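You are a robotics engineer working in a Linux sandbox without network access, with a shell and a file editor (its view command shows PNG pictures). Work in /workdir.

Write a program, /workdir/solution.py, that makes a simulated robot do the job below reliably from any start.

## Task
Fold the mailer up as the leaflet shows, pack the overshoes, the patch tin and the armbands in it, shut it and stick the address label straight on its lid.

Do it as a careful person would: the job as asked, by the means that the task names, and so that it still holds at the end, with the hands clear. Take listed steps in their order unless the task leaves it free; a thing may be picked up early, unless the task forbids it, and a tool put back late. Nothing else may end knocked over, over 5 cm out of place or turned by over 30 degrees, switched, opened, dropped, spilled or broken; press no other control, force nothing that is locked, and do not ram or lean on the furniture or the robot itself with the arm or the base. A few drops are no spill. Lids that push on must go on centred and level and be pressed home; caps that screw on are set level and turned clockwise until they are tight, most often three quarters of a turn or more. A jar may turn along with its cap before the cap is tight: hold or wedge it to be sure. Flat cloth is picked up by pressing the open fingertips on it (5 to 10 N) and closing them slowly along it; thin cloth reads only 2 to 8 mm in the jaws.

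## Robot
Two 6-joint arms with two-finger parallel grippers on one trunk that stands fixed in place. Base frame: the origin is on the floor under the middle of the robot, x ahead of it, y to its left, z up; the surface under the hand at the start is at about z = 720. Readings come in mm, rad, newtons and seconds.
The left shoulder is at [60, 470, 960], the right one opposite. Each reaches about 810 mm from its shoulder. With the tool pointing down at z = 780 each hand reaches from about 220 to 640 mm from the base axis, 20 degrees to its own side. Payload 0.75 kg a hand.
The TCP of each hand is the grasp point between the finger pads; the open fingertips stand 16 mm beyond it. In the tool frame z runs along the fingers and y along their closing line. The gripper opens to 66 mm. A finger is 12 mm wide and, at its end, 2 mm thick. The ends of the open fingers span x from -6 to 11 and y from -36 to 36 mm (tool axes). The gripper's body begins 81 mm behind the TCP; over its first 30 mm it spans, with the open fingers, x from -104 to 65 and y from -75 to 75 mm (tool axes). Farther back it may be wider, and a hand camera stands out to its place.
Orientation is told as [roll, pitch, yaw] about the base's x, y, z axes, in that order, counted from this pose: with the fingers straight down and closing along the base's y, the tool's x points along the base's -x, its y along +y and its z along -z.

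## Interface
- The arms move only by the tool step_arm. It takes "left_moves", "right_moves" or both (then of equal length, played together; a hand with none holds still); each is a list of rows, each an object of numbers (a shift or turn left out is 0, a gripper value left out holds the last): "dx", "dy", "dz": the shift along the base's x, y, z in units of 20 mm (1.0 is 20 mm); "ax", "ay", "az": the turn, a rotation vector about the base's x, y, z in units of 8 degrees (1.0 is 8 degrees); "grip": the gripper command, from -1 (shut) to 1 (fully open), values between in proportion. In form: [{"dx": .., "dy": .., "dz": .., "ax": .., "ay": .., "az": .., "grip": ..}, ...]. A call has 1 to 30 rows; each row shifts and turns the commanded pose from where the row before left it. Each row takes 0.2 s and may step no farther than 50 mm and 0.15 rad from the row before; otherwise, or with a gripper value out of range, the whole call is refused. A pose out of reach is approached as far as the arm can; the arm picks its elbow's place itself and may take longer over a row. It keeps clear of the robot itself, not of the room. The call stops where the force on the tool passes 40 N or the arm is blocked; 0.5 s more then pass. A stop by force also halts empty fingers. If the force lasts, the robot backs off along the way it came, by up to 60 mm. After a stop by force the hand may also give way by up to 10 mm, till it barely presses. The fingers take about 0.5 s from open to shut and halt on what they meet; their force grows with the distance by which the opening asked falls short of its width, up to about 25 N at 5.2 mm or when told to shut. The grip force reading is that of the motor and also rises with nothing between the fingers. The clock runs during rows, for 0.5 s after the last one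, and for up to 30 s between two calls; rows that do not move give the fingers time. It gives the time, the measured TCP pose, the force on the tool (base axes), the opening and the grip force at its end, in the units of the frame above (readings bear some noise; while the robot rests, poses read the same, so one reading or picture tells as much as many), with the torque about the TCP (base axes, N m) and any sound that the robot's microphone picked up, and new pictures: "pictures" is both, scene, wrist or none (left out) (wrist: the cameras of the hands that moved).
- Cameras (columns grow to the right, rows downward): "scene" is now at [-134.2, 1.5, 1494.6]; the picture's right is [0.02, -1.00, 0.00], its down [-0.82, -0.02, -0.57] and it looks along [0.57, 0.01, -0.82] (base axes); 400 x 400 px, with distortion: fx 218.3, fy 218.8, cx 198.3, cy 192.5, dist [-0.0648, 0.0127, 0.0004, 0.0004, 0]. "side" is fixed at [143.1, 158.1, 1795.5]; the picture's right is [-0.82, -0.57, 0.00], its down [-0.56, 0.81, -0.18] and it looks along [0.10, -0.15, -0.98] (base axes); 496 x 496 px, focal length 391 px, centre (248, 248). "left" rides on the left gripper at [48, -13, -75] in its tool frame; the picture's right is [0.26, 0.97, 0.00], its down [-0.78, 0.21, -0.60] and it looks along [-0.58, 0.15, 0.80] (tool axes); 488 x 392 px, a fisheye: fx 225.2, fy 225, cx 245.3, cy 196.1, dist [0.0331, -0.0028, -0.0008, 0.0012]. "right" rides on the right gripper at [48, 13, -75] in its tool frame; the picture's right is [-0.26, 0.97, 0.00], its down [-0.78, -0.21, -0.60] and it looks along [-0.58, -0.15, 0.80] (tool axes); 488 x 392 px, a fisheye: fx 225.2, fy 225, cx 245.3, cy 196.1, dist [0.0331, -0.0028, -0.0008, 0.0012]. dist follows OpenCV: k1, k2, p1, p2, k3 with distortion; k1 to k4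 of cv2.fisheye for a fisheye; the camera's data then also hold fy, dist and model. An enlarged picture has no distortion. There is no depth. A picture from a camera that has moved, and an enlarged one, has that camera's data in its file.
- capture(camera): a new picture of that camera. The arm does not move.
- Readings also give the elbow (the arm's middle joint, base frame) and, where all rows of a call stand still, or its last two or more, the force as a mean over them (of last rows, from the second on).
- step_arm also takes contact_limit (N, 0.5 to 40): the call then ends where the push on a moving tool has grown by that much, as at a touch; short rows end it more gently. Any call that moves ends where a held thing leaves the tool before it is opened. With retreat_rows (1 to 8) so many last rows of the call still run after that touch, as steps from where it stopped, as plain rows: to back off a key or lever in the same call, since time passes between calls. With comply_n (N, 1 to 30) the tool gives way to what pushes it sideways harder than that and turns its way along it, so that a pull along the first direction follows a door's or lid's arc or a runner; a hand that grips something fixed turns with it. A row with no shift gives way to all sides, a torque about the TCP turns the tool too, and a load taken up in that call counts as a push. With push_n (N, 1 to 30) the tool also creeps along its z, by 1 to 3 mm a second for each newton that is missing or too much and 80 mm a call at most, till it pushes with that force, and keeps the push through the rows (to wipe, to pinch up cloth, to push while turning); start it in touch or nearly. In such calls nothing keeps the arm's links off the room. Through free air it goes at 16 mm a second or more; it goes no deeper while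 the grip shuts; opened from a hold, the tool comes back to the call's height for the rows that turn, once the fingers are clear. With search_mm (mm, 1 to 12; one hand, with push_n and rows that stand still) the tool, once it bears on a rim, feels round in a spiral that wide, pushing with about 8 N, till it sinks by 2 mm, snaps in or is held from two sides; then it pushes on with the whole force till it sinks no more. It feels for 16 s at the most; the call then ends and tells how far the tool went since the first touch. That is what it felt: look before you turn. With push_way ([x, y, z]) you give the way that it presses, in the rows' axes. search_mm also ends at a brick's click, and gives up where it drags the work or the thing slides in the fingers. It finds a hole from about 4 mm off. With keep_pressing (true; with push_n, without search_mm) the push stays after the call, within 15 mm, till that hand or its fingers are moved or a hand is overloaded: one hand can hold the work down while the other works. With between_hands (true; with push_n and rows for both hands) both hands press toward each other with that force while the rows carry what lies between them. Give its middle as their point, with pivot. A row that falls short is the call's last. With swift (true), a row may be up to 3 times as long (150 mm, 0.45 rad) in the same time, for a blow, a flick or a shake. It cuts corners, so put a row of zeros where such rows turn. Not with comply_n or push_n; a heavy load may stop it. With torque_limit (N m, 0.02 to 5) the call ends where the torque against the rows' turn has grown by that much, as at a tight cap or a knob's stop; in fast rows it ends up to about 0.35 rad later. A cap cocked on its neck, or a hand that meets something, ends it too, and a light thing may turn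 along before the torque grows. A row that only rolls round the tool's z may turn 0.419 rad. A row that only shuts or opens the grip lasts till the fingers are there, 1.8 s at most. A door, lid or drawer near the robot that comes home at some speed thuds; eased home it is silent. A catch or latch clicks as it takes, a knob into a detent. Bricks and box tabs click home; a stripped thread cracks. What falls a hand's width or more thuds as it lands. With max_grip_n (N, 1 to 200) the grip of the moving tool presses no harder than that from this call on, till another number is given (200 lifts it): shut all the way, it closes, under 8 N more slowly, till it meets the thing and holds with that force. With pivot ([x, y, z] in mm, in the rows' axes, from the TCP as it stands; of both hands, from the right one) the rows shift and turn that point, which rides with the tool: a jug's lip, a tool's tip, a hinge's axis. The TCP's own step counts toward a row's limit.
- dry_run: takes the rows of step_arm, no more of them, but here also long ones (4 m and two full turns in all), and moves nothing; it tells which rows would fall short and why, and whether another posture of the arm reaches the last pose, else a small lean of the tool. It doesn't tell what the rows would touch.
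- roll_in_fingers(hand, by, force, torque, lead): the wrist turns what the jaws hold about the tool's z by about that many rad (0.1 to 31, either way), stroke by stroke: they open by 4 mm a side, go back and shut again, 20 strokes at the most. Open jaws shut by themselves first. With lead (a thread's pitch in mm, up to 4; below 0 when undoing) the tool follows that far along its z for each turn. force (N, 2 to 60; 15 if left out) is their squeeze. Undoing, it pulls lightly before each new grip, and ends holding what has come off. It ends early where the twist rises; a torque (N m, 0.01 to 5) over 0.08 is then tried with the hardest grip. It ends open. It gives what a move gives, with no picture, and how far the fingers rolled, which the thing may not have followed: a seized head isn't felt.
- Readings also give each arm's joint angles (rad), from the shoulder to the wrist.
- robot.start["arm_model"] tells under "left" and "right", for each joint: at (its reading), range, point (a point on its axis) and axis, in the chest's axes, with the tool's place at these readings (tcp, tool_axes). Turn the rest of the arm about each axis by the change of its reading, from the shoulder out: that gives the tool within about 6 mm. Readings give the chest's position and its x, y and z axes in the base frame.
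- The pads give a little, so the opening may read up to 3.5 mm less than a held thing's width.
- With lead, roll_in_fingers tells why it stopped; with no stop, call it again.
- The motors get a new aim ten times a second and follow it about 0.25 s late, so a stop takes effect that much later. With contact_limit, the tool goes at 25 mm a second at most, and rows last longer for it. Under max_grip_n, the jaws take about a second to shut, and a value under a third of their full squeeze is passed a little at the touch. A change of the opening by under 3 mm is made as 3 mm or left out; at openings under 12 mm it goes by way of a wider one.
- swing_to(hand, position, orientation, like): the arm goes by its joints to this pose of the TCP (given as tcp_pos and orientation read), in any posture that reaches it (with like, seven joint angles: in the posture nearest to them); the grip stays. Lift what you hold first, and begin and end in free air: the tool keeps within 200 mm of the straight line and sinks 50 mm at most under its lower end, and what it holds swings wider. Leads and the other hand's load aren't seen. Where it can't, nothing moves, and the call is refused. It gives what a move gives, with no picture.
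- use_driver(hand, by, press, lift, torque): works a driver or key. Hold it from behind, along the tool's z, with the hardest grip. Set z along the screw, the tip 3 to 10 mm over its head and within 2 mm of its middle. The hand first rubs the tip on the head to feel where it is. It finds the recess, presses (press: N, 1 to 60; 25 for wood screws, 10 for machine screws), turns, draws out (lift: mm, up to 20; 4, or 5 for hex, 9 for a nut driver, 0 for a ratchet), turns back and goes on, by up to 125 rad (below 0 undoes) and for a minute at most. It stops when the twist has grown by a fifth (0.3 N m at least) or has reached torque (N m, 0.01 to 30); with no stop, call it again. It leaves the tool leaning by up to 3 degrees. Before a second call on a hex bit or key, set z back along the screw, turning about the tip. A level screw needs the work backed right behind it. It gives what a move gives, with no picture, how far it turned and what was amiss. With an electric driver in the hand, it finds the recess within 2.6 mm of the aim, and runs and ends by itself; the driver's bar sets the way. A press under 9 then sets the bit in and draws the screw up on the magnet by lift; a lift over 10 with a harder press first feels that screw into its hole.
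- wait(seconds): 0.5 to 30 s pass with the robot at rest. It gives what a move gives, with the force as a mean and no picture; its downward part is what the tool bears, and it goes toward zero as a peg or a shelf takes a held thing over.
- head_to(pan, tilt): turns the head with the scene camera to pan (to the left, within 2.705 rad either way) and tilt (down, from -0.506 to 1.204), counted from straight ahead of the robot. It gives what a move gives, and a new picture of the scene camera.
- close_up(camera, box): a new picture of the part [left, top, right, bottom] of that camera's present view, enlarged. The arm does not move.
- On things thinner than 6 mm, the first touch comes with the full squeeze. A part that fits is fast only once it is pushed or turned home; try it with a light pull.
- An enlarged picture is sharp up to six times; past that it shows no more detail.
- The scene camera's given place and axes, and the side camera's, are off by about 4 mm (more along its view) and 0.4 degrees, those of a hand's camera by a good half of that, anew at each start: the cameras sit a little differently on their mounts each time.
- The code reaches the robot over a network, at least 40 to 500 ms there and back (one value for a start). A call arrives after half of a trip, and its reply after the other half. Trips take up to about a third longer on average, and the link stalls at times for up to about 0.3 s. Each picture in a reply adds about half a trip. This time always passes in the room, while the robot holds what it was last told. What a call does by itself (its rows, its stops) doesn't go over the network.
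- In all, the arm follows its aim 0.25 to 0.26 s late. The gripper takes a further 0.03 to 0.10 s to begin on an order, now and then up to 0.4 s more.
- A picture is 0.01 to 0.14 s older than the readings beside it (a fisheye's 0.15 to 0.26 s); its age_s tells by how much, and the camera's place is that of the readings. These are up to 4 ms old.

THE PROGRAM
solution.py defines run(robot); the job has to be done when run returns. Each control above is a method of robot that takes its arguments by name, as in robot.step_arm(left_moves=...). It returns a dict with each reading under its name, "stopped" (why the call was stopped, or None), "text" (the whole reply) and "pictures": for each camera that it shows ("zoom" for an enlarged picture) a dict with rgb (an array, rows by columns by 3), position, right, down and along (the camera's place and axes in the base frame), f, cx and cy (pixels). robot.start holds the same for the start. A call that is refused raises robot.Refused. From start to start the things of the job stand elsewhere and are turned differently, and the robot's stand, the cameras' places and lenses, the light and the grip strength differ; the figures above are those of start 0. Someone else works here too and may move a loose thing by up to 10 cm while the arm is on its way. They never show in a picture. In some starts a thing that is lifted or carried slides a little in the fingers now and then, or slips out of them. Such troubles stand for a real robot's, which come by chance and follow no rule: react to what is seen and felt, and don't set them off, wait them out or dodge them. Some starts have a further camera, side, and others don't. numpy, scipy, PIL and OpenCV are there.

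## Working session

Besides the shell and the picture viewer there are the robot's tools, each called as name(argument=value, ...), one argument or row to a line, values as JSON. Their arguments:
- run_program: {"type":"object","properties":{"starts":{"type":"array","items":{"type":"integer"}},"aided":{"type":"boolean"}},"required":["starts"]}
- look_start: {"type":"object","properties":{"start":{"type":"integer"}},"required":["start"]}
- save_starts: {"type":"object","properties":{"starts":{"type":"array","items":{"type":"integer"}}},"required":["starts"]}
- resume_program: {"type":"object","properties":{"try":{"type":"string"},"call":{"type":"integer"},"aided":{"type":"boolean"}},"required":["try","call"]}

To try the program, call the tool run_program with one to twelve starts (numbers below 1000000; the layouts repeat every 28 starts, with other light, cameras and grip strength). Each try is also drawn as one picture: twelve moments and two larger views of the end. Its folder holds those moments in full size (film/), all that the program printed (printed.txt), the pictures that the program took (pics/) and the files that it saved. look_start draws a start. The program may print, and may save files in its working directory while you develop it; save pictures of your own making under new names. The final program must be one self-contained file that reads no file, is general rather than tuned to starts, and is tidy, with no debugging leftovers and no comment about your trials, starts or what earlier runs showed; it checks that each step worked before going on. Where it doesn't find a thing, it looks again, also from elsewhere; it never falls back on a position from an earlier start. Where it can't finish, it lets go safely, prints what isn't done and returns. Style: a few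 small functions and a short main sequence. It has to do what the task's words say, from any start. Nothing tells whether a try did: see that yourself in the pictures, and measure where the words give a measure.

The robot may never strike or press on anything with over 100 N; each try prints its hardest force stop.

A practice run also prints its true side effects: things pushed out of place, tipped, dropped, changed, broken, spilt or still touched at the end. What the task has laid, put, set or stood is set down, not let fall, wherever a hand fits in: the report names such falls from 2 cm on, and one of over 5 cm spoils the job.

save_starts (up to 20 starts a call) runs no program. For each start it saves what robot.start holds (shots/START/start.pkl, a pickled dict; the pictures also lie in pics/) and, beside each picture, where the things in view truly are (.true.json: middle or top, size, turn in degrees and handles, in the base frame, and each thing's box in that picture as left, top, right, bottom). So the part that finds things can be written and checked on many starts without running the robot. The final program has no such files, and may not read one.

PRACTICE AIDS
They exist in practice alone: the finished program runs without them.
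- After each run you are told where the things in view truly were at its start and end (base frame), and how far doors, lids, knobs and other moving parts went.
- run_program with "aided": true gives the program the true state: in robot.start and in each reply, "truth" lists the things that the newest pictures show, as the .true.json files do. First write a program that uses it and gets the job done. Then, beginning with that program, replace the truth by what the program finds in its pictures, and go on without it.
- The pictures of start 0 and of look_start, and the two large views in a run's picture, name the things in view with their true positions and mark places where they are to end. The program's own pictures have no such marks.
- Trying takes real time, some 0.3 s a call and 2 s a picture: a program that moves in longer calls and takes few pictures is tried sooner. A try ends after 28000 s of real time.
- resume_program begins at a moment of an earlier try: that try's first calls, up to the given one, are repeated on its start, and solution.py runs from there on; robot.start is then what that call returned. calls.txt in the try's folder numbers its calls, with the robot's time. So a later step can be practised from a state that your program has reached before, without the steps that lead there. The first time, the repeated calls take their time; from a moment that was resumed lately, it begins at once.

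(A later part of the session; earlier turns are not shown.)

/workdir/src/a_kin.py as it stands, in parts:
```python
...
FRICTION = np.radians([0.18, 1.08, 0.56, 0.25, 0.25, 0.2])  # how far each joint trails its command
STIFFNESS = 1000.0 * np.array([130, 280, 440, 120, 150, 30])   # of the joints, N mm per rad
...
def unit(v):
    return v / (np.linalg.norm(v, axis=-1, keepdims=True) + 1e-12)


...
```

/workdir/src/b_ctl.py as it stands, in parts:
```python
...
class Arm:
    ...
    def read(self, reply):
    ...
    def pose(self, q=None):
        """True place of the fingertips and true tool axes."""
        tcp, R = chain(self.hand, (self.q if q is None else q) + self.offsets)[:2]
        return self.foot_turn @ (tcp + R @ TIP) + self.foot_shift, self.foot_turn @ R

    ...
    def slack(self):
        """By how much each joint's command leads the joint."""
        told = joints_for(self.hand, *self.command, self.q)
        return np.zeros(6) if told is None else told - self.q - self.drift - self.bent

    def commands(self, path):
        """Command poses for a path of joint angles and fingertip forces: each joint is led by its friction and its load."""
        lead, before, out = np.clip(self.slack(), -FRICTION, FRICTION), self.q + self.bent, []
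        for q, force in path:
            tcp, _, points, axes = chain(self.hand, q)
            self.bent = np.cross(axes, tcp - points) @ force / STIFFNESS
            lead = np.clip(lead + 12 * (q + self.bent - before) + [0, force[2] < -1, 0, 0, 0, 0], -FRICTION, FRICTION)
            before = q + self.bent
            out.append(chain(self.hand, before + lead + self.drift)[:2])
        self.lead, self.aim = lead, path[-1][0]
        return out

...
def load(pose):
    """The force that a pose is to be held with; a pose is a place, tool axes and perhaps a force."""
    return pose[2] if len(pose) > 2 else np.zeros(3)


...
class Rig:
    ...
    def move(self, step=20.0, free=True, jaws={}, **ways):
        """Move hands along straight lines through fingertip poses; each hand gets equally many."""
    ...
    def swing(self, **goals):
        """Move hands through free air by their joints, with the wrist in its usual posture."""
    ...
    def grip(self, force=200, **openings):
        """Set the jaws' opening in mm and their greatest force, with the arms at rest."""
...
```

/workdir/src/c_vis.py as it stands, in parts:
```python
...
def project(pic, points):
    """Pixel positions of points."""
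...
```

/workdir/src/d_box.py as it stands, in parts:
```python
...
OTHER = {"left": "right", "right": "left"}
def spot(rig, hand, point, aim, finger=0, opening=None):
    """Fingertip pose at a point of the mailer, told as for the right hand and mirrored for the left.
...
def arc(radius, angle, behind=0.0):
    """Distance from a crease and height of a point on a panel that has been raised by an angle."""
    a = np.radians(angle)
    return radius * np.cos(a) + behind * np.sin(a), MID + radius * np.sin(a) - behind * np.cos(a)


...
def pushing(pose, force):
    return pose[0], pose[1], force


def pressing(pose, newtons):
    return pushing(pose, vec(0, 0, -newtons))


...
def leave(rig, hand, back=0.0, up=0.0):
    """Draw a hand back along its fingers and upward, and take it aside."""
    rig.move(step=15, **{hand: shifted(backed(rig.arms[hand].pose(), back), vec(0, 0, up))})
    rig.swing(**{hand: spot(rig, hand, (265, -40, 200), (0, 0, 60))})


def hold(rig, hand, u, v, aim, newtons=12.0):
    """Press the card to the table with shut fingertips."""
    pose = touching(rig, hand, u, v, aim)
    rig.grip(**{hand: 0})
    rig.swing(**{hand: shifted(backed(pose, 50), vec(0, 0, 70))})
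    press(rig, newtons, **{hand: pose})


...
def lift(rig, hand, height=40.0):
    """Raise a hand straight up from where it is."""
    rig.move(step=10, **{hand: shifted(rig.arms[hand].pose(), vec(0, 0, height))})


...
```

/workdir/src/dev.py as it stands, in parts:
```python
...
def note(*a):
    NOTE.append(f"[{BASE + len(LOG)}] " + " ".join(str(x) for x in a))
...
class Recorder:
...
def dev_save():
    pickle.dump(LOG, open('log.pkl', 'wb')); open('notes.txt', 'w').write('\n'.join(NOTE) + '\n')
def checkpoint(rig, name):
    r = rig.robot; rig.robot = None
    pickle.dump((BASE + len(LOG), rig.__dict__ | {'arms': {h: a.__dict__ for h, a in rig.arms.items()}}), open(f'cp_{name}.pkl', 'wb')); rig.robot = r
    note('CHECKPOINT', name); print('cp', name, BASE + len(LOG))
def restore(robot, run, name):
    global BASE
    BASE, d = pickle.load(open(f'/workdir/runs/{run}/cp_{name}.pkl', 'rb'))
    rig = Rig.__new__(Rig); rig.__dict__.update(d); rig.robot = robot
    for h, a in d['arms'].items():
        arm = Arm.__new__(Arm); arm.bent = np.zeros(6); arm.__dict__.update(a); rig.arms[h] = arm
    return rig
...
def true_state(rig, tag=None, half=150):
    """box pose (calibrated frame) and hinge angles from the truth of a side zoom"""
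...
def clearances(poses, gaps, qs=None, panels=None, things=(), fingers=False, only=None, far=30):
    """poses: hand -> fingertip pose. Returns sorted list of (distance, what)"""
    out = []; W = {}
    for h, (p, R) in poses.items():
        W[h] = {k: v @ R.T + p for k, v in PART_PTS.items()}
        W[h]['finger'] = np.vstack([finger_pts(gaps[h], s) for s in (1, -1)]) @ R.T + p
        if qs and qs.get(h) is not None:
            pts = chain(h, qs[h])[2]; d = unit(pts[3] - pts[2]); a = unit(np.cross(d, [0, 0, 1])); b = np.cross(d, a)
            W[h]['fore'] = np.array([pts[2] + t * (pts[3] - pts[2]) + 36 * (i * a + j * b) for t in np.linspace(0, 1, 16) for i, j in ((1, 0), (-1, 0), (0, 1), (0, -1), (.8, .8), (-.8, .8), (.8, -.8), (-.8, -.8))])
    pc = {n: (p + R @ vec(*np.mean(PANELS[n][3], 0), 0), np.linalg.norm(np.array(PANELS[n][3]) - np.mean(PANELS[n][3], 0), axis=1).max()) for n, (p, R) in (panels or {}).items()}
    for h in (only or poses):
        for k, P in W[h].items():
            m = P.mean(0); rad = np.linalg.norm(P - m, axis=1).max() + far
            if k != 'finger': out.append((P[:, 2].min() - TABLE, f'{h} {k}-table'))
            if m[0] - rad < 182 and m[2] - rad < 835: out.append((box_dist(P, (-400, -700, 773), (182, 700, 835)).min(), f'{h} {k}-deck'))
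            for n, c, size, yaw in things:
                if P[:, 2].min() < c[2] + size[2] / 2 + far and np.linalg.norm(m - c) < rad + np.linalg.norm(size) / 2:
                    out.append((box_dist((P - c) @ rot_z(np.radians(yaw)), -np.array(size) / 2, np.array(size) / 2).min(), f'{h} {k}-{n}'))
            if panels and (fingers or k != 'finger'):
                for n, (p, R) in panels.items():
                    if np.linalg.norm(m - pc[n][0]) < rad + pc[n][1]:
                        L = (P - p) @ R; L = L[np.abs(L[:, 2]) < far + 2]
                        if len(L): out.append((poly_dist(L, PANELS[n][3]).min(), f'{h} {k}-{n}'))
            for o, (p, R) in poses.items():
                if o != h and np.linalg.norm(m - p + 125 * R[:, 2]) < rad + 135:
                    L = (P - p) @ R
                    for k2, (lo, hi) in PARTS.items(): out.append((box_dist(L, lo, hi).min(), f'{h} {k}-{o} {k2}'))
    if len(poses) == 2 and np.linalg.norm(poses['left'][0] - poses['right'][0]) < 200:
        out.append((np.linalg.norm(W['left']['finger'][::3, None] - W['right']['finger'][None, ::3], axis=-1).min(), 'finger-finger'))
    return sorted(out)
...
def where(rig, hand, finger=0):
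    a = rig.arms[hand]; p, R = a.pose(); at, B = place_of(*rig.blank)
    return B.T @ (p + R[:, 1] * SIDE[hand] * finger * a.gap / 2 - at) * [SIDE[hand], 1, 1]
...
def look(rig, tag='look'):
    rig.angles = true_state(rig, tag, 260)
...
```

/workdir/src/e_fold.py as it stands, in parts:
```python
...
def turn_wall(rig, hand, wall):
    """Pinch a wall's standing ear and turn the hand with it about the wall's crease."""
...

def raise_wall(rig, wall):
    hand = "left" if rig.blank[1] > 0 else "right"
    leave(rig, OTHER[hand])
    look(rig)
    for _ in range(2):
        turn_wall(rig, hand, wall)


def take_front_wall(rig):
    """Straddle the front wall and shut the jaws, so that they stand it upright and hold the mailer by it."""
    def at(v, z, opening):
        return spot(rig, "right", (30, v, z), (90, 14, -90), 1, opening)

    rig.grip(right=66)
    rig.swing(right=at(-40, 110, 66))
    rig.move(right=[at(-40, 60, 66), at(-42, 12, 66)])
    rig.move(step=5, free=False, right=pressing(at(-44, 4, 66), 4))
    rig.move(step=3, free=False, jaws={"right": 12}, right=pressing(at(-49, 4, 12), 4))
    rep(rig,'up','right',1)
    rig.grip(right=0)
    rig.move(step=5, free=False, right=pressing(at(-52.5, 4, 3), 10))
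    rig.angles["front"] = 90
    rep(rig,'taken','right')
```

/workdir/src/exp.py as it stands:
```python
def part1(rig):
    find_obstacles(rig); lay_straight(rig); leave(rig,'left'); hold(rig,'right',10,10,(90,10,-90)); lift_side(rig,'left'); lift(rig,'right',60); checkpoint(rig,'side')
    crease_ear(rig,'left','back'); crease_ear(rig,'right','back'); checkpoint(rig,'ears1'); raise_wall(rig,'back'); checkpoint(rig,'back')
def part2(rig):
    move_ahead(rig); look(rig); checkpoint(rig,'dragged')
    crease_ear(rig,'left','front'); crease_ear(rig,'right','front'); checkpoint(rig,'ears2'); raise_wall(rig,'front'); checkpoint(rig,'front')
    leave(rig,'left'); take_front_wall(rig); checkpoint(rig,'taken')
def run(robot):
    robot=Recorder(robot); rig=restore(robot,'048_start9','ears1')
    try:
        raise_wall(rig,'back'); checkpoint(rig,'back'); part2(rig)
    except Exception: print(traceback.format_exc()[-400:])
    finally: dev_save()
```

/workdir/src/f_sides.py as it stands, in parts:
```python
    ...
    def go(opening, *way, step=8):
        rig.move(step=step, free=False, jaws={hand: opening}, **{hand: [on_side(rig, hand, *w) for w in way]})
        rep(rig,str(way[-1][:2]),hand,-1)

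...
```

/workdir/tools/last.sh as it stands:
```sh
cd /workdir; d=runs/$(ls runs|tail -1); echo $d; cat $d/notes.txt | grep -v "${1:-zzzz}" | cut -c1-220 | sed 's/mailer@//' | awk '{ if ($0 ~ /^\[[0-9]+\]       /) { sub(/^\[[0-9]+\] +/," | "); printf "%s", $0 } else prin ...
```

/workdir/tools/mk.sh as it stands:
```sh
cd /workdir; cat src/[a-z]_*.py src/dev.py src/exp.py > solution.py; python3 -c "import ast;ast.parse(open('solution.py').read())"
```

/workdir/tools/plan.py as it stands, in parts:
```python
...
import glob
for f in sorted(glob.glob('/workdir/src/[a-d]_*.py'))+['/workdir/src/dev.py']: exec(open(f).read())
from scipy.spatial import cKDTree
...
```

View /tmp/m.png

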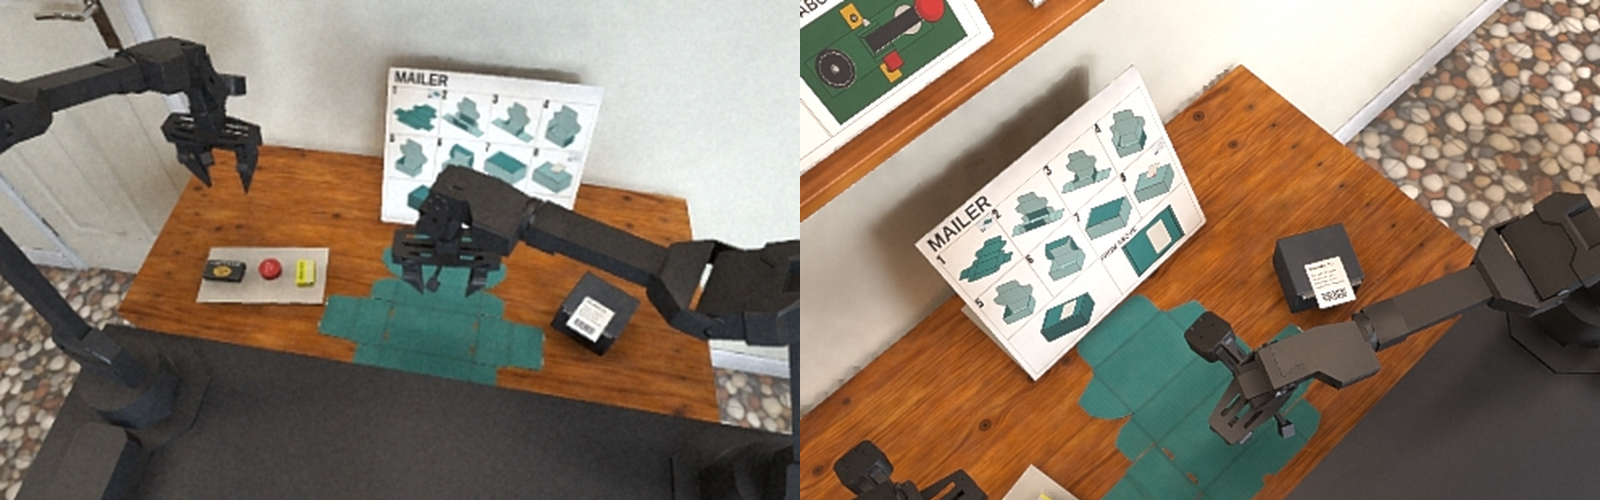

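```bash
cd /workdir; python3 - <<'E'
import pickle,numpy as np,glob
for f in sorted(glob.glob('/workdir/src/[a-c]_*.py')): exec(open(f).read())
st=pickle.load(open('/workdir/shots/9/start.pkl','rb'))['pictures']
for a,b in (((389,68),(116,241)),((602,87),(335,66)),((383,221),(234,381))):
    f=lambda p:np.r_[project(st['scene'],p)-np.array(a)/2,project(st['side'],p)-np.array(b)*496/800]
    r=least_squares(f,[600,0,800]); print(r.x.round(),np.abs(r.fun).max().round(1))
E
```

```text
[763. 191. 983.] 1.6
[ 763. -218.  994.] 0.4
[615. 189. 713.] 0.5
```

```bash
cd /workdir; python3 - <<'E'
s=open('src/dev.py').read()
s=s.replace("            for n, c, size, yaw in things:","            if m[0] + rad > 575: out.append((np.maximum((575 - P[:, 0]) * .875 + (P[:, 2] - 720) * .485, P[:, 2] - 995).min(), f'{h} {k}-leaflet'))\n            for n, c, size, yaw in things:")
open('src/dev.py','w').write(s)
s=open('src/e_fold.py').read()
a=s.index('def raise_wall'); b=s.index('def take_front_wall')
s=s[:a]+'''def raise_wall(rig, wall):
    hand = "left" if rig.blank[1] > 0 else "right"
    leave(rig, OTHER[hand])
    look(rig)
    turn_wall(rig, hand, wall)


'''+s[b:]
open('src/e_fold.py','w').write(s)
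s=open('src/exp.py').read()
s=s.replace("raise_wall(rig,'front'); checkpoint(rig,'front')","raise_wall(rig,'front'); raise_wall(rig,'front'); checkpoint(rig,'front'); raise_wall(rig,'back'); checkpoint(rig,'walls')")
open('src/exp.py','w').write(s)
E
python3 tools/fake.py "part1(rig); part2(rig)" 3 9 12 20 27 7 | grep -v '^drag'
```

```text
turn_wall:839<raise_wall:853 R fish-R front ear 2@3x2; R stalk-R front ear 5@3x2; L fish-L front ear 2@7x4; L stalk-L front ear 5@7x4
turn_wall:842<raise_wall:853 R fish-R front ear 3@3x2; L fish-L front ear 3@7x4
press:672<drag:738 R leant -8@7x2
press:673<drag:738 R leant -7@7x1
time 231
```

resume_program(
  try="048_start9",
  call=115,
  aided=true,
)

```text
start 9: the program ran to its end; ended at 415 s after 118 calls; force stops 0; side effects: mailer front is still touched; picture: runs/050_start9/film.png
truly, at the start (base frame, mm): mailer middle [333.0, 29.0, 721.0], turned -91.0 degrees; overshoes middle [394.0, 490.0, 737.0], turned 93.0 degrees; mailer inside top [337.0, 29.0, 723.0], turned -91.0 degrees; patch tin middle [415.0, 392.0, 737.0], turned 9.0 degrees; armbands middle [418.0, 314.0, 737.0], turned 14.0 degrees; address label middle [368.0, -263.0, 795.0], turned -118.0 degrees; mailer front wall middle [247.0, 30.0, 721.0], turned to 0.0 degrees (shut 90.0, open 0.0); mailer right front ear middle [247.0, -83.0, 721.0], turned to -0.0 degrees (shut 90.0, open 0.0); small order board middle [408.0, 406.0, 724.0], turned 9.0 degrees; mailer right outer wall middle [331.0, -96.0, 721.0], turned to -0.0 degrees (shut 90.0, open 0.0); mailer back wall middle [418.0, 29.0, 721.0], turned to -0.0 degrees (shut 90.0, open 0.0); mailer left front ear middle [250.0, 144.0, 721.0], turned to -0.0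 degrees (shut 90.0, open 0.0); mailer left outer wall middle [334.0, 154.0, 721.0], turned to -0.0 degrees (shut 90.0, open 0.0); mailer right wall top middle [331.0, -130.0, 721.0], turned to 0.0 degrees (shut 90.0, open 0.0); mailer right back ear middle [416.0, -85.0, 721.0], turned to 0.0 degrees (shut 90.0, open 0.0); mailer left wall top middle [334.0, 189.0, 721.0], turned to 0.0 degrees (shut 90.0, open 0.0)
truly, at the end (base frame, mm): mailer middle [331.0, 26.0, 721.0], turned -96.0 degrees; overshoes middle [394.0, 490.0, 737.0], turned 93.0 degrees; mailer inside top [335.0, 25.0, 723.0], turned -96.0 degrees; patch tin middle [415.0, 392.0, 737.0], turned 9.0 degrees; armbands middle [418.0, 314.0, 737.0], turned 14.0 degrees; address label middle [368.0, -263.0, 795.0], turned -118.0 degrees; mailer front wall middle [277.0, 31.0, 753.0], turned to 88.8 degrees (shut 90.0, open 0.0); mailer right front ear middle [266.0, -82.0, 752.0], turned to 0.8 degrees (shut 90.0, open 0.0); mailer right outer wall middle [319.0, -99.0, 722.0], turned to 0.1 degrees (shut 90.0, open 0.0); mailer right wall top middle [315.0, -133.0, 722.0], turned to 0.0 degrees (shut 90.0, open 0.0); mailer right back ear middle [393.0, -73.0, 756.0], turned to 84.8 degrees (shut 90.0, open 0.0); mailer left front ear middle [309.0, 121.0, 752.0], turned to 83.9 degrees (shut 90.0, open 0.0); mailer back wall middle [413.0, 18.0, 735.0], turned to 25.5 degrees (shut 90.0, open 0.0); mailer right inner wall middle [312.0, -168.0, 722.0], turned to 0.0 degrees (shut 90.0, open 0.0); mailer left outer wall middle [343.0, 150.0, 722.0], turned to 0.1 degrees (shut 90.0, open 0.0); mailer left back ear middle [411.0, 111.0, 756.0], turned to 83.7 degrees (shut 90.0, open 0.0)
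truly, parts that move: mailer front wall turns from 90 (shut) to 0 (open) degrees: 0 at the start, 0 to 92.3 on the way, 88.8 at the end; mailer right front ear turns from 90 (shut) to 0 (open) degrees: -0 at the start, -0 to 0.9 on the way, 0.8 at the end; mailer right outer wall turns from 90 (shut) to 0 (open) degrees: -0 at the start, -0 to 0.1 on the way, 0.1 at the end; mailer back wall turns from 90 (shut) to 0 (open) degrees: -0 at the start, -0 to 57.7 on the way, 25.5 at the end; mailer left front ear turns from 90 (shut) to 0 (open) degrees: -0 at the start, -0 to 150.8 on the way, 83.9 at the end; mailer left outer wall turns from 90 (shut) to 0 (open) degrees: -0 at the start, -0.1 to 4.5 on the way, 0.1 at the end; mailer right wall top turns from 90 (shut) to 0 (open) degrees: 0 at the start, 0 to 0.3 on the way, 0 at the end; mailer right back ear turns from 90 (shut) to 0 (open) degrees: 0 at the start, 0 to 85.3 on the way, 84.8 at the end
cp back 130
cp dragged 139
cp ears2 177
cp front 207
cp walls 222
cp taken 233
```

```bash
sh /workdir/tools/last.sh
```

```text
runs/050_start9

[118] look Rbaea=85 [287.0, -5.0, 722.0],-89.0,0
[122] pinched [93.  77.3 25.8] [-0.3 -1.6  6.6] 1.7 | Rbaea=84 Lbaea=86 [288.0, -6.0, 722.0],-90.0,0
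[124] turned [91.2 45.2 37.3] [3.2 3.  5.2] 1.7 | Rbaea=84 bawa=50 frwa=2 Lbaea=86 [285.0, -5.0, 723.0],-91.0,2
[130] look Rbaea=85 frwa=1 bawa=22 [288.0, -7.0, 742.0],-91.0,22
[130] CHECKPOINT back
[130] route [368.  28. -90.] [35, 33, 26, 18, 11, 7, 4, 7]
[139] look Rbaea=85 Lbaea=86 [359.0, 22.0, 722.0],-91.0,0
[139] CHECKPOINT dragged
[146] look Rbaea=85 bawa=21 [359.0, 22.0, 721.0],-90.0,0
[148] push [142.8 -80.4  -0. ] [-6.6 20.3 17.3] 66.1 | Lbaea=86 Rbaea=85 [359.0, 23.0, 721.0],-90.0,0
[151] pried [118.3 -80.5  41.2] [-0.6  6.7 -4.8] 66.1 | Lfrea=55 Lbaea=86 Rbaea=85 [359.0, 23.0, 721.0],-90.0,0
[155] over [ 61.  -81.7  18. ] [ 2.  -1.2  3.9] 26.1 | Lfrea=151 Lbaea=86 Rbaea=85 [359.0, 22.0, 721.0],-91.0,0
[165] look Lfrea=86 Lbaea=86 bawa=21 [354.0, 21.0, 722.0],-89.0,0
[167] push [137.3 -84.1   0.6] [ -4.4 -11.    7.4] 66.1 | Lfrea=86 Rbaea=85 Lbaea=86 [354.0, 21.0, 722.0],-89.0,0
[170] pried [120.5 -84.5  37.5] [-1.9 -2.4 -9.2] 66.1 | Lfrea=86 Rfrea=1 Lbaea=86 Rbaea=85 [354.0, 20.0, 722.0],-89.0,0
[174] over [ 62.1 -82.5  15.2] [1.5 1.8 4.1] 26.1 | Lfrea=86 Rfrea=1 Rbaea=85 Lbaea=86 [354.0, 20.0, 722.0],-89.0,0
[177] CHECKPOINT ears2
[180] look Lfrea=86 Lbaea=86 Rfrea=1 bawa=21 Rbaea=85 [349.0, 27.0, 721.0],-90.0,0
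[182]   CLEAR take_ear:822<turn_wall:838 {'L fish-deck': 5}
[184] pinched [ 92.4 -64.7  39.4] [-2.7  7.6  4.2] 1.7 | Lfrea=86 Lbaea=86 bawa=21 Rfrea=1 [349.0, 27.0, 722.0],-91.0,0
[185]   CLEAR turn_wall:839<raise_wall:853 {'L fish-deck': 5}
[186] turned [ 92.9 -36.3  37.9] [-12.   11.1   8.6] 1.7 | Lfrea=85 Lbaea=86 frwa=42 bawa=21 li=-1 [346.0, 27.0, 721.0],-92.0,0
[192] look Lfrea=85 Lbaea=86 frwa=22 bawa=21 li=-1 [346.0, 26.0, 722.0],-92.0,0
[195] look Lfrea=85 Lbaea=86 frwa=22 bawa=21 [346.0, 26.0, 722.0],-92.0,0
[199] pinched [ 91.4 -49.4  39.9] [-5.   6.2  4.2] 2.0 | Lfrea=86 frwa=21 Lbaea=86 bawa=21 Rfrea=1 [343.0, 23.0, 722.0],-95.0,0
[201] turned [ 92.  -14.7   9.3] [-6.1  7.  17.4] 2.0 | Lfrea=83 Louwa=4 Lbaea=86 frwa=90 bawa=21 li=-1 Rbaea=85 [336.0, 21.0, 728.0],-99.0,4
[207] look Lfrea=84 Lbaea=86 frwa=53 bawa=21 [327.0, 25.0, 741.0],-103.0,20
[207] CHECKPOINT front
[210] look Lfrea=84 Lbaea=86 frwa=53 bawa=21 Rfrea=1 [327.0, 25.0, 741.0],-103.0,20
[214] pinched [92.2 68.4 30.5] [0.6 1.  5.4] 1.7 | Lbaea=85 Louwa=2 bawa=21 Lfrea=84 frwa=53 Rbaea=85 [329.0, 24.0, 741.0],-102.0,20
[215]   CLEAR turn_wall:839<raise_wall:853 {'L fish-L front ear': 2}
[216] turned [94.8 30.8 30.8] [ 3.4 -3.3  4.5] 1.7 | Lbaea=81 Lfrea=83 bawa=58 frwa=53 Rbaea=85 [328.0, 23.0, 722.0],-97.0,0
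[218]   CLEAR turn_wall:842<raise_wall:853 {'L fish-L front ear': 0}
[222] look Lfrea=84 Lbaea=84 frwa=52 bawa=26 Rfrea=1 [334.0, 22.0, 745.0],-95.0,26
[222] CHECKPOINT walls
[226]   CLEAR take_front_wall:863<part2:1077 {'R rail-deck': -7, 'R finger-deck': 4}
[227]   CLEAR take_front_wall:864<part2:1077 {'R rail-deck': -9, 'R finger-deck': 2}
[228]   CLEAR take_front_wall:865<part2:1077 {'R rail-deck': -7, 'R finger-deck': 4}
[229] up [ 31.9 -53.8   3.6] [-11.  -12.4   8.9] 11.6 | frwa=80 Rfrea=1 Rbaea=85 Lfrea=84 bawa=26 Lbaea=84 [329.0, 25.0, 721.0],-96.0,0
[232] taken [ 34.3 -51.4   4. ] [ -6.4 -19.   15.4] 1.7 | frwa=89 Rfrea=1 Rbaea=85 Lfrea=84 bawa=26 Lbaea=84 [331.0, 26.0, 721.0],-96.0,0
[233] CHECKPOINT taken
```

```bash
cd /workdir
cat > src/exp.py <<'E'
def trial(rig,hand,v,kind,force,lean=12):
    aim=(90,lean,0); radius=49.3
    def at(d,z): return spot(rig,hand,(90+d,v,z),aim,-1)
    arm=rig.arms[hand]; other=rig.arms[OTHER[hand]]; held=other.goal
    push=force*unit((other.pose()[0]-at(radius,0)[0])*[1,1,0])
    out=[]
    def n(): out.append(f"{where(rig,hand,-1)}g{arm.gap:.1f}")
    rig.move(**{hand:[at(radius+8,30),at(radius+8,6)]}); g0=arm.gap
    rig.move(step=5,free=False,**{hand:[pressing(at(radius+8,0),2),pressing(at(radius,0),2),pushing(at(radius,0),push-[0,0,1.5])],other.hand:[held,held,pushing(held,load(held)-0.4*push)]}); n()
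    if kind=='old':
        rig.move(step=4,free=False,**{hand:[pushing(at(*arc(radius,a,2)),push) for a in (8,11)]}); n()
    else:
        rig.move(step=1,free=False,**{hand:pushing(at(radius,0.5),push)}); n()
        rig.move(step=1.2,free=False,**{hand:[pushing(at(*arc(radius,a,1.5)),push) for a in (11,)]}); n()
    T=true_state(rig,'',230); NOTE.pop()
    note(kind,force,lean,'g0',g0,*out,'ear',T[hand+' front ear'],rig.blank)
    rig.move(step=5,free=False,**{hand:at(radius+8,12),other.hand:held})
def run(robot):
    robot=Recorder(robot); rig=restore(robot,'050_start9','dragged')
    try:
        for hand in ('right','left'):
            rig.grip(**{hand:60}); rig.swing(**{hand:spot(rig,hand,(147,-82,90),(90,12,0),-1)})
            hold(rig,OTHER[hand],25,-82,(90,25,0)); look(rig)
            for kind,force,lean in (('old',6,12),('new',6,12),('old',4,12),('new',4,12),('new',2.5,12),('new',4,0),('new',2.5,0),('new',4,25)):
                trial(rig,hand,-82,kind,force,lean)
            lift(rig,hand,80); lift(rig,OTHER[hand],80)
    except Exception: print(traceback.format_exc()[-400:])
    finally: dev_save()
E
sh tools/mk.sh
```

```text
(no output)
```

resume_program(
  try="050_start9",
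  call=139,
  aided=true,
)

```text
start 9: the program ran to its end; ended at 317 s after 49 calls; force stops 1, the hardest at 40 N; side effects: mailer front is still touched; picture: runs/051_start9/film.png
truly, at the start (base frame, mm): mailer middle [333.0, 29.0, 721.0], turned -91.0 degrees; overshoes middle [394.0, 490.0, 737.0], turned 93.0 degrees; mailer inside top [337.0, 29.0, 723.0], turned -91.0 degrees; patch tin middle [415.0, 392.0, 737.0], turned 9.0 degrees; armbands middle [418.0, 314.0, 737.0], turned 14.0 degrees; address label middle [368.0, -263.0, 795.0], turned -118.0 degrees; mailer front wall middle [247.0, 30.0, 721.0], turned to 0.0 degrees (shut 90.0, open 0.0); mailer right front ear middle [247.0, -83.0, 721.0], turned to -0.0 degrees (shut 90.0, open 0.0); small order board middle [408.0, 406.0, 724.0], turned 9.0 degrees; mailer right outer wall middle [331.0, -96.0, 721.0], turned to -0.0 degrees (shut 90.0, open 0.0); mailer back wall middle [418.0, 29.0, 721.0], turned to -0.0 degrees (shut 90.0, open 0.0); mailer left front ear middle [250.0, 144.0, 721.0], turned to -0.0 degrees (shut 90.0, open 0.0); mailer left outer wall middle [334.0, 154.0, 721.0], turned to -0.0 degrees (shut 90.0, open 0.0); mailer right wall top middle [331.0, -130.0, 721.0], turned to 0.0 degrees (shut 90.0, open 0.0); mailer right back ear middle [416.0, -85.0, 721.0], turned to 0.0 degrees (shut 90.0, open 0.0); mailer left wall top middle [334.0, 189.0, 721.0], turned to 0.0 degrees (shut 90.0, open 0.0)
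truly, at the end (base frame, mm): mailer middle [358.0, 22.0, 722.0], turned -90.0 degrees; overshoes middle [394.0, 490.0, 737.0], turned 93.0 degrees; mailer inside top [362.0, 22.0, 723.0], turned -90.0 degrees; patch tin middle [415.0, 392.0, 737.0], turned 9.0 degrees; armbands middle [418.0, 314.0, 737.0], turned 14.0 degrees; address label middle [368.0, -263.0, 795.0], turned -118.0 degrees; mailer right front ear middle [274.0, -92.0, 722.0], turned to 0.7 degrees (shut 90.0, open 0.0); mailer front wall middle [273.0, 22.0, 721.0], turned to 0.0 degrees (shut 90.0, open 0.0); mailer left front ear middle [274.0, 136.0, 722.0], turned to 0.0 degrees (shut 90.0, open 0.0); mailer right outer wall middle [358.0, -103.0, 722.0], turned to 0.0 degrees (shut 90.0, open 0.0); mailer right wall top middle [357.0, -138.0, 722.0], turned to 0.2 degrees (shut 90.0, open 0.0); mailer right inner wall middle [357.0, -172.0, 722.0], turned to -0.0 degrees (shut 90.0, open 0.0); mailer left outer wall middle [358.0, 147.0, 722.0], turned to 0.1 degrees (shut 90.0, open 0.0); mailer left wall top middle [359.0, 182.0, 722.0], turned to 0.6 degrees (shut 90.0, open 0.0); mailer right back ear middle [431.0, -71.0, 755.0], turned to 84.9 degrees (shut 90.0, open 0.0); mailer left back ear middle [432.0, 113.0, 755.0], turned to 85.7 degrees (shut 90.0, open 0.0)
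truly, parts that move: mailer front wall turns from 90 (shut) to 0 (open) degrees: 0 at the start, 0 to 1.6 on the way, 0 at the end; mailer right front ear turns from 90 (shut) to 0 (open) degrees: -0 at the start, -0 to 1.2 on the way, 0.7 at the end; mailer right outer wall turns from 90 (shut) to 0 (open) degrees: -0 at the start, -0 to 0.1 on the way, 0 at the end; mailer back wall turns from 90 (shut) to 0 (open) degrees: -0 at the start, -0 to 50.7 on the way, 21.2 at the end; mailer left front ear turns from 90 (shut) to 0 (open) degrees: -0 at the start, -0 to -0 on the way, 0 at the end; mailer left outer wall turns from 90 (shut) to 0 (open) degrees: -0 at the start, -0.1 to 0.1 on the way, 0.1 at the end; mailer right wall top turns from 90 (shut) to 0 (open) degrees: 0 at the start, 0 to 0.3 on the way, 0.2 at the end; mailer right back ear turns from 90 (shut) to 0 (open) degrees: 0 at the start, 0 to 85.3 on the way, 84.9 at the end
"solution.py", line 1052, in _checked
    return _play(self, full, jaws)
  File "solution.py", line 234, in play
    raise Trouble("the arm was stopped: " + str(reply["stopped"] or "out of reach"))
<run_path>.Trouble: the arm was stopped: stopped in row 6 (right hand): the force on the tool passed its limit at 40 N (the readings are from after the stop); the commanded pose is now the measured one
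```

```bash
sh /workdir/tools/last.sh
```

```text
runs/051_start9

[146] look Lbaea=86 bawa=21 [359.0, 22.0, 721.0],-91.0,0
[150] old 6 12 g0 60.3 [138.6 -84.5  -0.2]g60.9 [134.8 -84.4   9.2]g60.3 ear 1.1 [356.1  23.1 -90.1]
[156] new 6 12 g0 60.3 [138.1 -82.1  -0.2]g60.9 [138.1 -82.1  -0. ]g60.6 [138.5 -85.5   8.4]g60.3 ear 0.5 [355.9  22.9 -89.8]
[161] old 4 12 g0 60.3 [142.9 -81.5  -0.3]g61.2 [137.  -83.    8.8]g60.3 ear 0.5 [355.9  22.9 -89.8]
[167] new 4 12 g0 60.3 [137.8 -81.2  -0.2]g60.6 [137.5 -81.3  -0.1]g60.6 [138.  -84.3   7. ]g60.3 ear 0.5 [355.4  22.9 -89.8]
[173] new 2.5 12 g0 60.3 [144.  -82.4  -0.3]g61.5 [137.5 -82.4   0.5]g60.3 [138.8 -84.5   7.9]g60.3 ear 0.7 [355.4  22.9 -89.8]
[179] new 4 0 g0 60.3 [137.7 -80.4   2. ]g59.7 [138.2 -80.8   2. ]g60.0 [137.9 -85.3   7.3]g60.3 ear 0.7 [355.4  22.9 -89.8]
[185] new 2.5 0 g0 60.3 [139.3 -80.8   2.3]g59.4 [140.  -80.9   2.6]g60.0 [139.9 -84.9   6.4]g60.3 ear 0.7 [355.1  24.  -89.5]
[188]   TEXT ['stops so far: 1, the hardest at 40 N', 'stopped in row 6 (right hand): the force on the tool passed its limit at 40 N (the readings are from after the stop); the commanded pose is now the measured one'] st
```

```bash
cd /workdir; cat > src/exp.py <<'E'
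def trial(rig,hand,v,force,lean=12):
    aim=(90,lean,0); radius=49.3
    def at(d,z): return spot(rig,hand,(90+d,v,z),aim,-1)
    arm=rig.arms[hand]; other=rig.arms[OTHER[hand]]; held=other.goal
    push=force*unit((other.pose()[0]-at(radius,0)[0])*[1,1,0])
    f=lambda x:' '.join(f'{k:5.2f}' for k in np.degrees(x)[[0,1,2,4]])
    def n(t): note(t,f"{where(rig,hand,-1)} g{arm.gap:.1f} |err",f(arm.q-arm.aim-arm.bent),'|slack',f(arm.slack()),'|lead',f(arm.lead))
    rig.move(**{hand:[at(radius+8,30),at(radius+8,6)]}); n('above'); note('drift',f(arm.drift))
    rig.move(step=3,free=False,**{hand:pressing(at(radius+8,0),1)}); n('touch')
    rig.move(step=1,free=False,**{hand:at(radius+8,0.6)}); n('hover')
    rig.move(step=2,free=False,**{hand:at(radius,0.6)}); n('edge ')
    rig.move(step=2,free=False,**{hand:pushing(at(radius,0.6),push)}); n('push ')
    for a in (2,4,7,11):
        rig.move(step=1.2,free=False,**{hand:pushing(at(*arc(radius,a,1)),push)}); n(f'a={a:3d}')
    T=true_state(rig,'',230); NOTE.pop(); note('ear',T[hand+' front ear'],rig.blank,'bent',f(arm.bent))
    rig.move(step=5,free=False,**{hand:at(radius+8,12),other.hand:held})
def run(robot):
    robot=Recorder(robot); rig=restore(robot,'050_start9','dragged')
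    try:
        for hand in ('right','left'):
            rig.grip(**{hand:60}); rig.swing(**{hand:spot(rig,hand,(147,-82,90),(90,12,0),-1)})
            hold(rig,OTHER[hand],25,-82,(90,25,0)); look(rig)
            for force in (6,9)[:2 if hand=='right' else 1]: trial(rig,hand,-82,force)
            lift(rig,hand,80); lift(rig,OTHER[hand],80)
    except Exception: print(traceback.format_exc()[-400:])
    finally: dev_save()
E
sh tools/mk.sh
```

```text
(no output)
```

resume_program(
  try="050_start9",
  call=139,
  aided=true,
)

```text
start 9: the program ran to its end; ended at 318 s after 51 calls; force stops 0; side effects: none; picture: runs/052_start9/film.png
truly, at the start (base frame, mm): mailer middle [333.0, 29.0, 721.0], turned -91.0 degrees; overshoes middle [394.0, 490.0, 737.0], turned 93.0 degrees; mailer inside top [337.0, 29.0, 723.0], turned -91.0 degrees; patch tin middle [415.0, 392.0, 737.0], turned 9.0 degrees; armbands middle [418.0, 314.0, 737.0], turned 14.0 degrees; address label middle [368.0, -263.0, 795.0], turned -118.0 degrees; mailer front wall middle [247.0, 30.0, 721.0], turned to 0.0 degrees (shut 90.0, open 0.0); mailer right front ear middle [247.0, -83.0, 721.0], turned to -0.0 degrees (shut 90.0, open 0.0); small order board middle [408.0, 406.0, 724.0], turned 9.0 degrees; mailer right outer wall middle [331.0, -96.0, 721.0], turned to -0.0 degrees (shut 90.0, open 0.0); mailer back wall middle [418.0, 29.0, 721.0], turned to -0.0 degrees (shut 90.0, open 0.0); mailer left front ear middle [250.0, 144.0, 721.0], turned to -0.0 degrees (shut 90.0, open 0.0); mailer left outer wall middle [334.0, 154.0, 721.0], turned to -0.0 degrees (shut 90.0, open 0.0); mailer right wall top middle [331.0, -130.0, 721.0], turned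 to 0.0 degrees (shut 90.0, open 0.0); mailer right back ear middle [416.0, -85.0, 721.0], turned to 0.0 degrees (shut 90.0, open 0.0); mailer left wall top middle [334.0, 189.0, 721.0], turned to 0.0 degrees (shut 90.0, open 0.0)
truly, at the end (base frame, mm): mailer middle [348.0, 21.0, 722.0], turned -90.0 degrees; overshoes middle [394.0, 490.0, 737.0], turned 93.0 degrees; mailer inside top [352.0, 21.0, 723.0], turned -90.0 degrees; patch tin middle [415.0, 392.0, 737.0], turned 9.0 degrees; armbands middle [418.0, 314.0, 737.0], turned 14.0 degrees; address label middle [368.0, -263.0, 795.0], turned -118.0 degrees; mailer front wall middle [262.0, 22.0, 722.0], turned to -0.0 degrees (shut 90.0, open 0.0); mailer right front ear middle [263.0, -92.0, 722.0], turned to 1.2 degrees (shut 90.0, open 0.0); mailer left front ear middle [264.0, 135.0, 722.0], turned to 0.3 degrees (shut 90.0, open 0.0); mailer left outer wall middle [348.0, 146.0, 722.0], turned to 0.0 degrees (shut 90.0, open 0.0); mailer left wall top middle [348.0, 181.0, 722.0], turned to 0.6 degrees (shut 90.0, open 0.0); mailer right outer wall middle [347.0, -104.0, 722.0], turned to 0.0 degrees (shut 90.0, open 0.0); mailer left inner wall middle [349.0, 215.0, 722.0], turned to 0.5 degrees (shut 90.0, open 0.0); mailer right back ear middle [421.0, -71.0, 754.0], turned to 84.9 degrees (shut 90.0, open 0.0); mailer right wall top middle [347.0, -139.0, 722.0], turned to 0.2 degrees (shut 90.0, open 0.0); mailer left back ear middle [422.0, 112.0, 755.0], turned to 85.6 degrees (shut 90.0, open 0.0)
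truly, parts that move: mailer front wall turns from 90 (shut) to 0 (open) degrees: 0 at the start, 0 to 0.7 on the way, -0 at the end; mailer right front ear turns from 90 (shut) to 0 (open) degrees: -0 at the start, -0 to 2.9 on the way, 1.2 at the end; mailer right outer wall turns from 90 (shut) to 0 (open) degrees: -0 at the start, -0 to 0.1 on the way, 0 at the end; mailer back wall turns from 90 (shut) to 0 (open) degrees: -0 at the start, -0 to 21.2 on the way, 21 at the end; mailer left front ear turns from 90 (shut) to 0 (open) degrees: -0 at the start, -0 to 0.3 on the way, 0.3 at the end; mailer left outer wall turns from 90 (shut) to 0 (open) degrees: -0 at the start, -0 to -0 on the way, 0 at the end; mailer right wall top turns from 90 (shut) to 0 (open) degrees: 0 at the start, 0 to 0.3 on the way, 0.2 at the end; mailer right back ear turns from 90 (shut) to 0 (open) degrees: 0 at the start, 0 to 85 on the way, 84.9 at the end
```

```bash
sh /workdir/tools/last.sh
```

```text
runs/052_start9

[146] look Lbaea=86 bawa=21 [359.0, 23.0, 721.0],-91.0,0
[147] above [150.  -83.5   6.9] g60.3 |err -0.15 -0.44  0.66 -0.04 |slack  0.21  1.17 -0.64 -0.24 |lead  0.18  1.08 -0.30 -0.25
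[147] drift  0.09  0.17 -0.55 -0.67
[148] touch [148.1 -80.5  -0.3] g60.6 |err -0.13  0.02 -0.20  0.10 |slack  0.31  0.97 -0.39 -0.36 |lead  0.18  1.08 -0.56 -0.25
[149] hover [148.2 -80.9  -0.1] g60.3 |err -0.10  0.18 -0.19  0.15 |slack  0.28 -1.26  0.62  0.04 |lead  0.18 -1.08  0.44  0.18
[150] edge  [140.9 -81.   -0.4] g60.3 |err -0.17  0.06  0.19 -0.28 |slack  0.35  1.02 -0.75  0.53 |lead  0.18  1.08 -0.56  0.25
[151] push  [137.7 -82.7   1.3] g61.2 |err -0.33  0.15  0.13  0.18 |slack -0.08 -1.02 -0.42 -0.16 |lead  0.18 -1.08 -0.56 -0.25
[152] a=  2 [137.8 -82.7   2.5] g60.3 |err -0.33  0.17  0.25  0.06 |slack -0.45 -1.04  0.58  0.46 |lead -0.18 -1.08  0.56  0.25
[153] a=  4 [137.3 -82.9   5.1] g60.3 |err -0.29  0.01  0.33 -0.02 |slack -0.48 -0.88  0.50  0.54 |lead -0.17 -1.08  0.56  0.25
[154] a=  7 [136.2 -82.9   7.4] g60.3 |err -0.27  0.26 -0.11  0.43 |slack -0.41 -1.13 -0.01  0.08 |lead -0.09 -1.08 -0.40  0.25
[155] a= 11 [135.2 -82.9  10.4] g60.3 |err -0.17  0.27 -0.03  0.12 |slack -0.35 -1.15  0.30  0.41 |lead  0.08 -1.08 -0.01  0.25
[156] ear 0.9 [356.1  24.6 -90.2] bent  0.60 -0.20 -0.27 -0.27
[158] above [149.  -82.8   4.3] g60.3 |err -0.06  0.22  0.01  0.19 |slack  0.19  1.04 -0.31 -0.29 |lead  0.18  1.08 -0.30 -0.25
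[158] drift  0.14 -0.01 -0.55 -0.82
[159] touch [145.2 -80.9   1.4] g60.3 |err  0.11 -0.26 -0.08 -0.36 |slack  0.07  1.26 -0.50  0.10 |lead  0.18  1.08 -0.56 -0.25
[160] hover [145.7 -80.8   1.3] g60.3 |err -0.08 -0.03 -0.12 -0.26 |slack -0.10  0.04  0.04  0.51 |lead -0.18  0.01 -0.08  0.25
[161] edge  [139.  -81.2   1.6] g60.3 |err -0.02 -0.21  0.16 -0.31 |slack  0.20  1.29 -0.72  0.56 |lead  0.18  1.08 -0.56  0.25
[162] push  [137.4 -80.7   2.1] g61.8 |err -0.73  0.16  0.26  0.04 |slack  0.02 -0.92 -0.41  0.11 |lead  0.18 -1.08 -0.56 -0.25
[163] a=  2 [137.7 -82.1   3.4] g60.9 |err -0.54  0.14  0.37  0.12 |slack -0.53 -0.91  0.59  0.53 |lead -0.18 -1.08  0.56  0.25
[164] a=  4 [134.5 -84.5   7.2] g60.3 |err -0.17 -0.19  0.51 -0.06 |slack -0.89 -0.58  0.46  0.71 |lead -0.17 -1.08  0.56  0.25
[165] a=  7 [131.2 -81.5  10.7] g60.3 |err -0.18  0.04 -0.26  0.10 |slack -0.80 -0.82  0.11  0.55 |lead -0.09 -1.08 -0.56  0.25
[166] a= 11 [131.9 -84.4  13. ] g60.3 |err -0.05 -0.04  0.24 -0.13 |slack -0.77 -0.73  0.17  0.78 |lead  0.08 -1.08 -0.00  0.25
[167] ear 1.3 [356.1  24.6 -90.2] bent  0.89 -0.30 -0.40 -0.41
[177] look Rfrea=1 Rbaea=85 bawa=21 [353.0, 28.0, 721.0],-91.0,0
[178] above [150.6 -83.4   5.2] g60.3 |err  0.01 -0.15  0.60 -0.35 |slack  0.18  1.11 -0.64 -0.18 |lead  0.18  1.08 -0.36 -0.25
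[178] drift -0.22 -1.03 -0.14  0.38
[179] touch [146.5 -82.3   0.2] g60.3 |err  0.04 -0.06 -0.12  0.05 |slack  0.10  1.06 -0.47 -0.31 |lead  0.13  1.08 -0.56 -0.25
[180] hover [148.8 -82.    1.8] g60.3 |err -0.09 -0.21 -0.00  0.49 |slack -0.09 -0.87  0.43 -0.27 |lead -0.18 -1.08  0.43  0.22
[181] edge  [140.5 -82.    1.1] g60.3 |err  0.03 -0.09 -0.02  0.28 |slack  0.15  1.17 -0.54 -0.03 |lead  0.18  1.08 -0.56  0.25
[182] push  [138.  -81.7   1.9] g61.5 |err -0.49  0.06  0.12  0.40 |slack  0.11 -0.67 -0.40 -0.40 |lead  0.18 -0.82 -0.56 -0.25
[183] a=  2 [138.3 -82.5   5.7] g60.3 |err -0.50 -0.41  0.44  0.46 |slack -0.24 -0.46  0.40  0.03 |lead -0.18 -1.08  0.56  0.25
[184] a=  4 [136.6 -81.4   6.7] g60.3 |err -0.40 -0.18  0.19  0.19 |slack -0.32 -0.22 -0.40  0.30 |lead -0.16 -0.61 -0.49  0.25
[185] a=  7 [138.1 -82.7  10.4] g60.3 |err -0.39 -0.45  0.33  0.73 |slack -0.22 -0.42  0.45 -0.24 |lead -0.05 -1.08  0.50  0.25
[186] a= 11 [134.3 -82.7  16. ] g60.3 |err -0.22 -0.62 -0.05  1.02 |slack -0.18 -0.26 -0.23 -0.52 |lead  0.16 -1.08 -0.56  0.25
[187] ear 0.3 [350.1  28.9 -90.7] bent  0.56 -0.20 -0.28 -0.25
```

```bash
cd /workdir
python3 - <<'E'
s=open('src/b_ctl.py').read()
s=s.replace('''            self.bent = np.cross(axes, tcp - points) @ force / STIFFNESS
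            lead = np.clip(lead + 12 * (q + self.bent - before) + [0, force[2] < -1, 0, 0, 0, 0], -FRICTION, FRICTION)
''','''            give = np.cross(axes, tcp - points) / STIFFNESS[:, None]
            self.bent = give @ force
            bias = 5 * (give[:, :2] @ force[:2]) * [1, 0, 1, 1, 1, 1] + [0, force[2] < -1, 0, 0, 0, 0]
            lead = np.clip(lead + 12 * (q + self.bent - before) + bias, -FRICTION, FRICTION)
''')
open('src/b_ctl.py','w').write(s)
E
cat > src/exp.py <<'E'
def trial(rig,hand,v,force,lean=12):
    aim=(90,lean,0); radius=49.3
    def at(d,z): return spot(rig,hand,(90+d,v,z),aim,-1)
    arm=rig.arms[hand]; other=rig.arms[OTHER[hand]]; held=other.goal
    push=force*unit((other.pose()[0]-at(radius,0)[0])*[1,1,0]); out=[]
    def n(t): out.append(f"{where(rig,hand,-1)}{arm.gap-g0:.1f}")
    rig.move(**{hand:[at(radius+7,30),at(radius+7,6)]}); g0=arm.gap
    rig.move(step=3,free=False,**{hand:[pressing(at(radius+7,0),1.2),pressing(at(radius-1,0),1.2),pushing(at(radius-1,0),push-[0,0,1.2]),pushing(at(radius-1,0),push)]}); n('push')
    deeper=1
    while arm.gap-g0<0.8 and deeper<8:
        deeper+=1.5
        rig.move(free=False,**{hand:pushing(at(radius-deeper,0),push)}); n('more')
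    rig.move(step=2,free=False,**{hand:[pushing(at(*arc(radius-deeper,a,1.5)),push) for a in (5,10)]}); n('up')
    T=true_state(rig,'',230); NOTE.pop(); note(hand[0],force,*out,'ear',T[hand+' front ear'],rig.blank)
    rig.move(step=5,free=False,**{hand:at(radius+8,12),other.hand:held})
def run(robot):
    robot=Recorder(robot); rig=restore(robot,'050_start9','dragged')
    try:
        for hand in ('right','left'):
            rig.grip(**{hand:60}); rig.swing(**{hand:spot(rig,hand,(147,-82,90),(90,12,0),-1)})
            hold(rig,OTHER[hand],25,-82,(90,25,0)); look(rig)
            for force in (5,5,5,7,7): trial(rig,hand,-82,force)
            lift(rig,hand,80); lift(rig,OTHER[hand],80)
    except Exception: print(traceback.format_exc()[-400:])
    finally: dev_save()
E
sh tools/mk.sh
```

```text
(no output)
```

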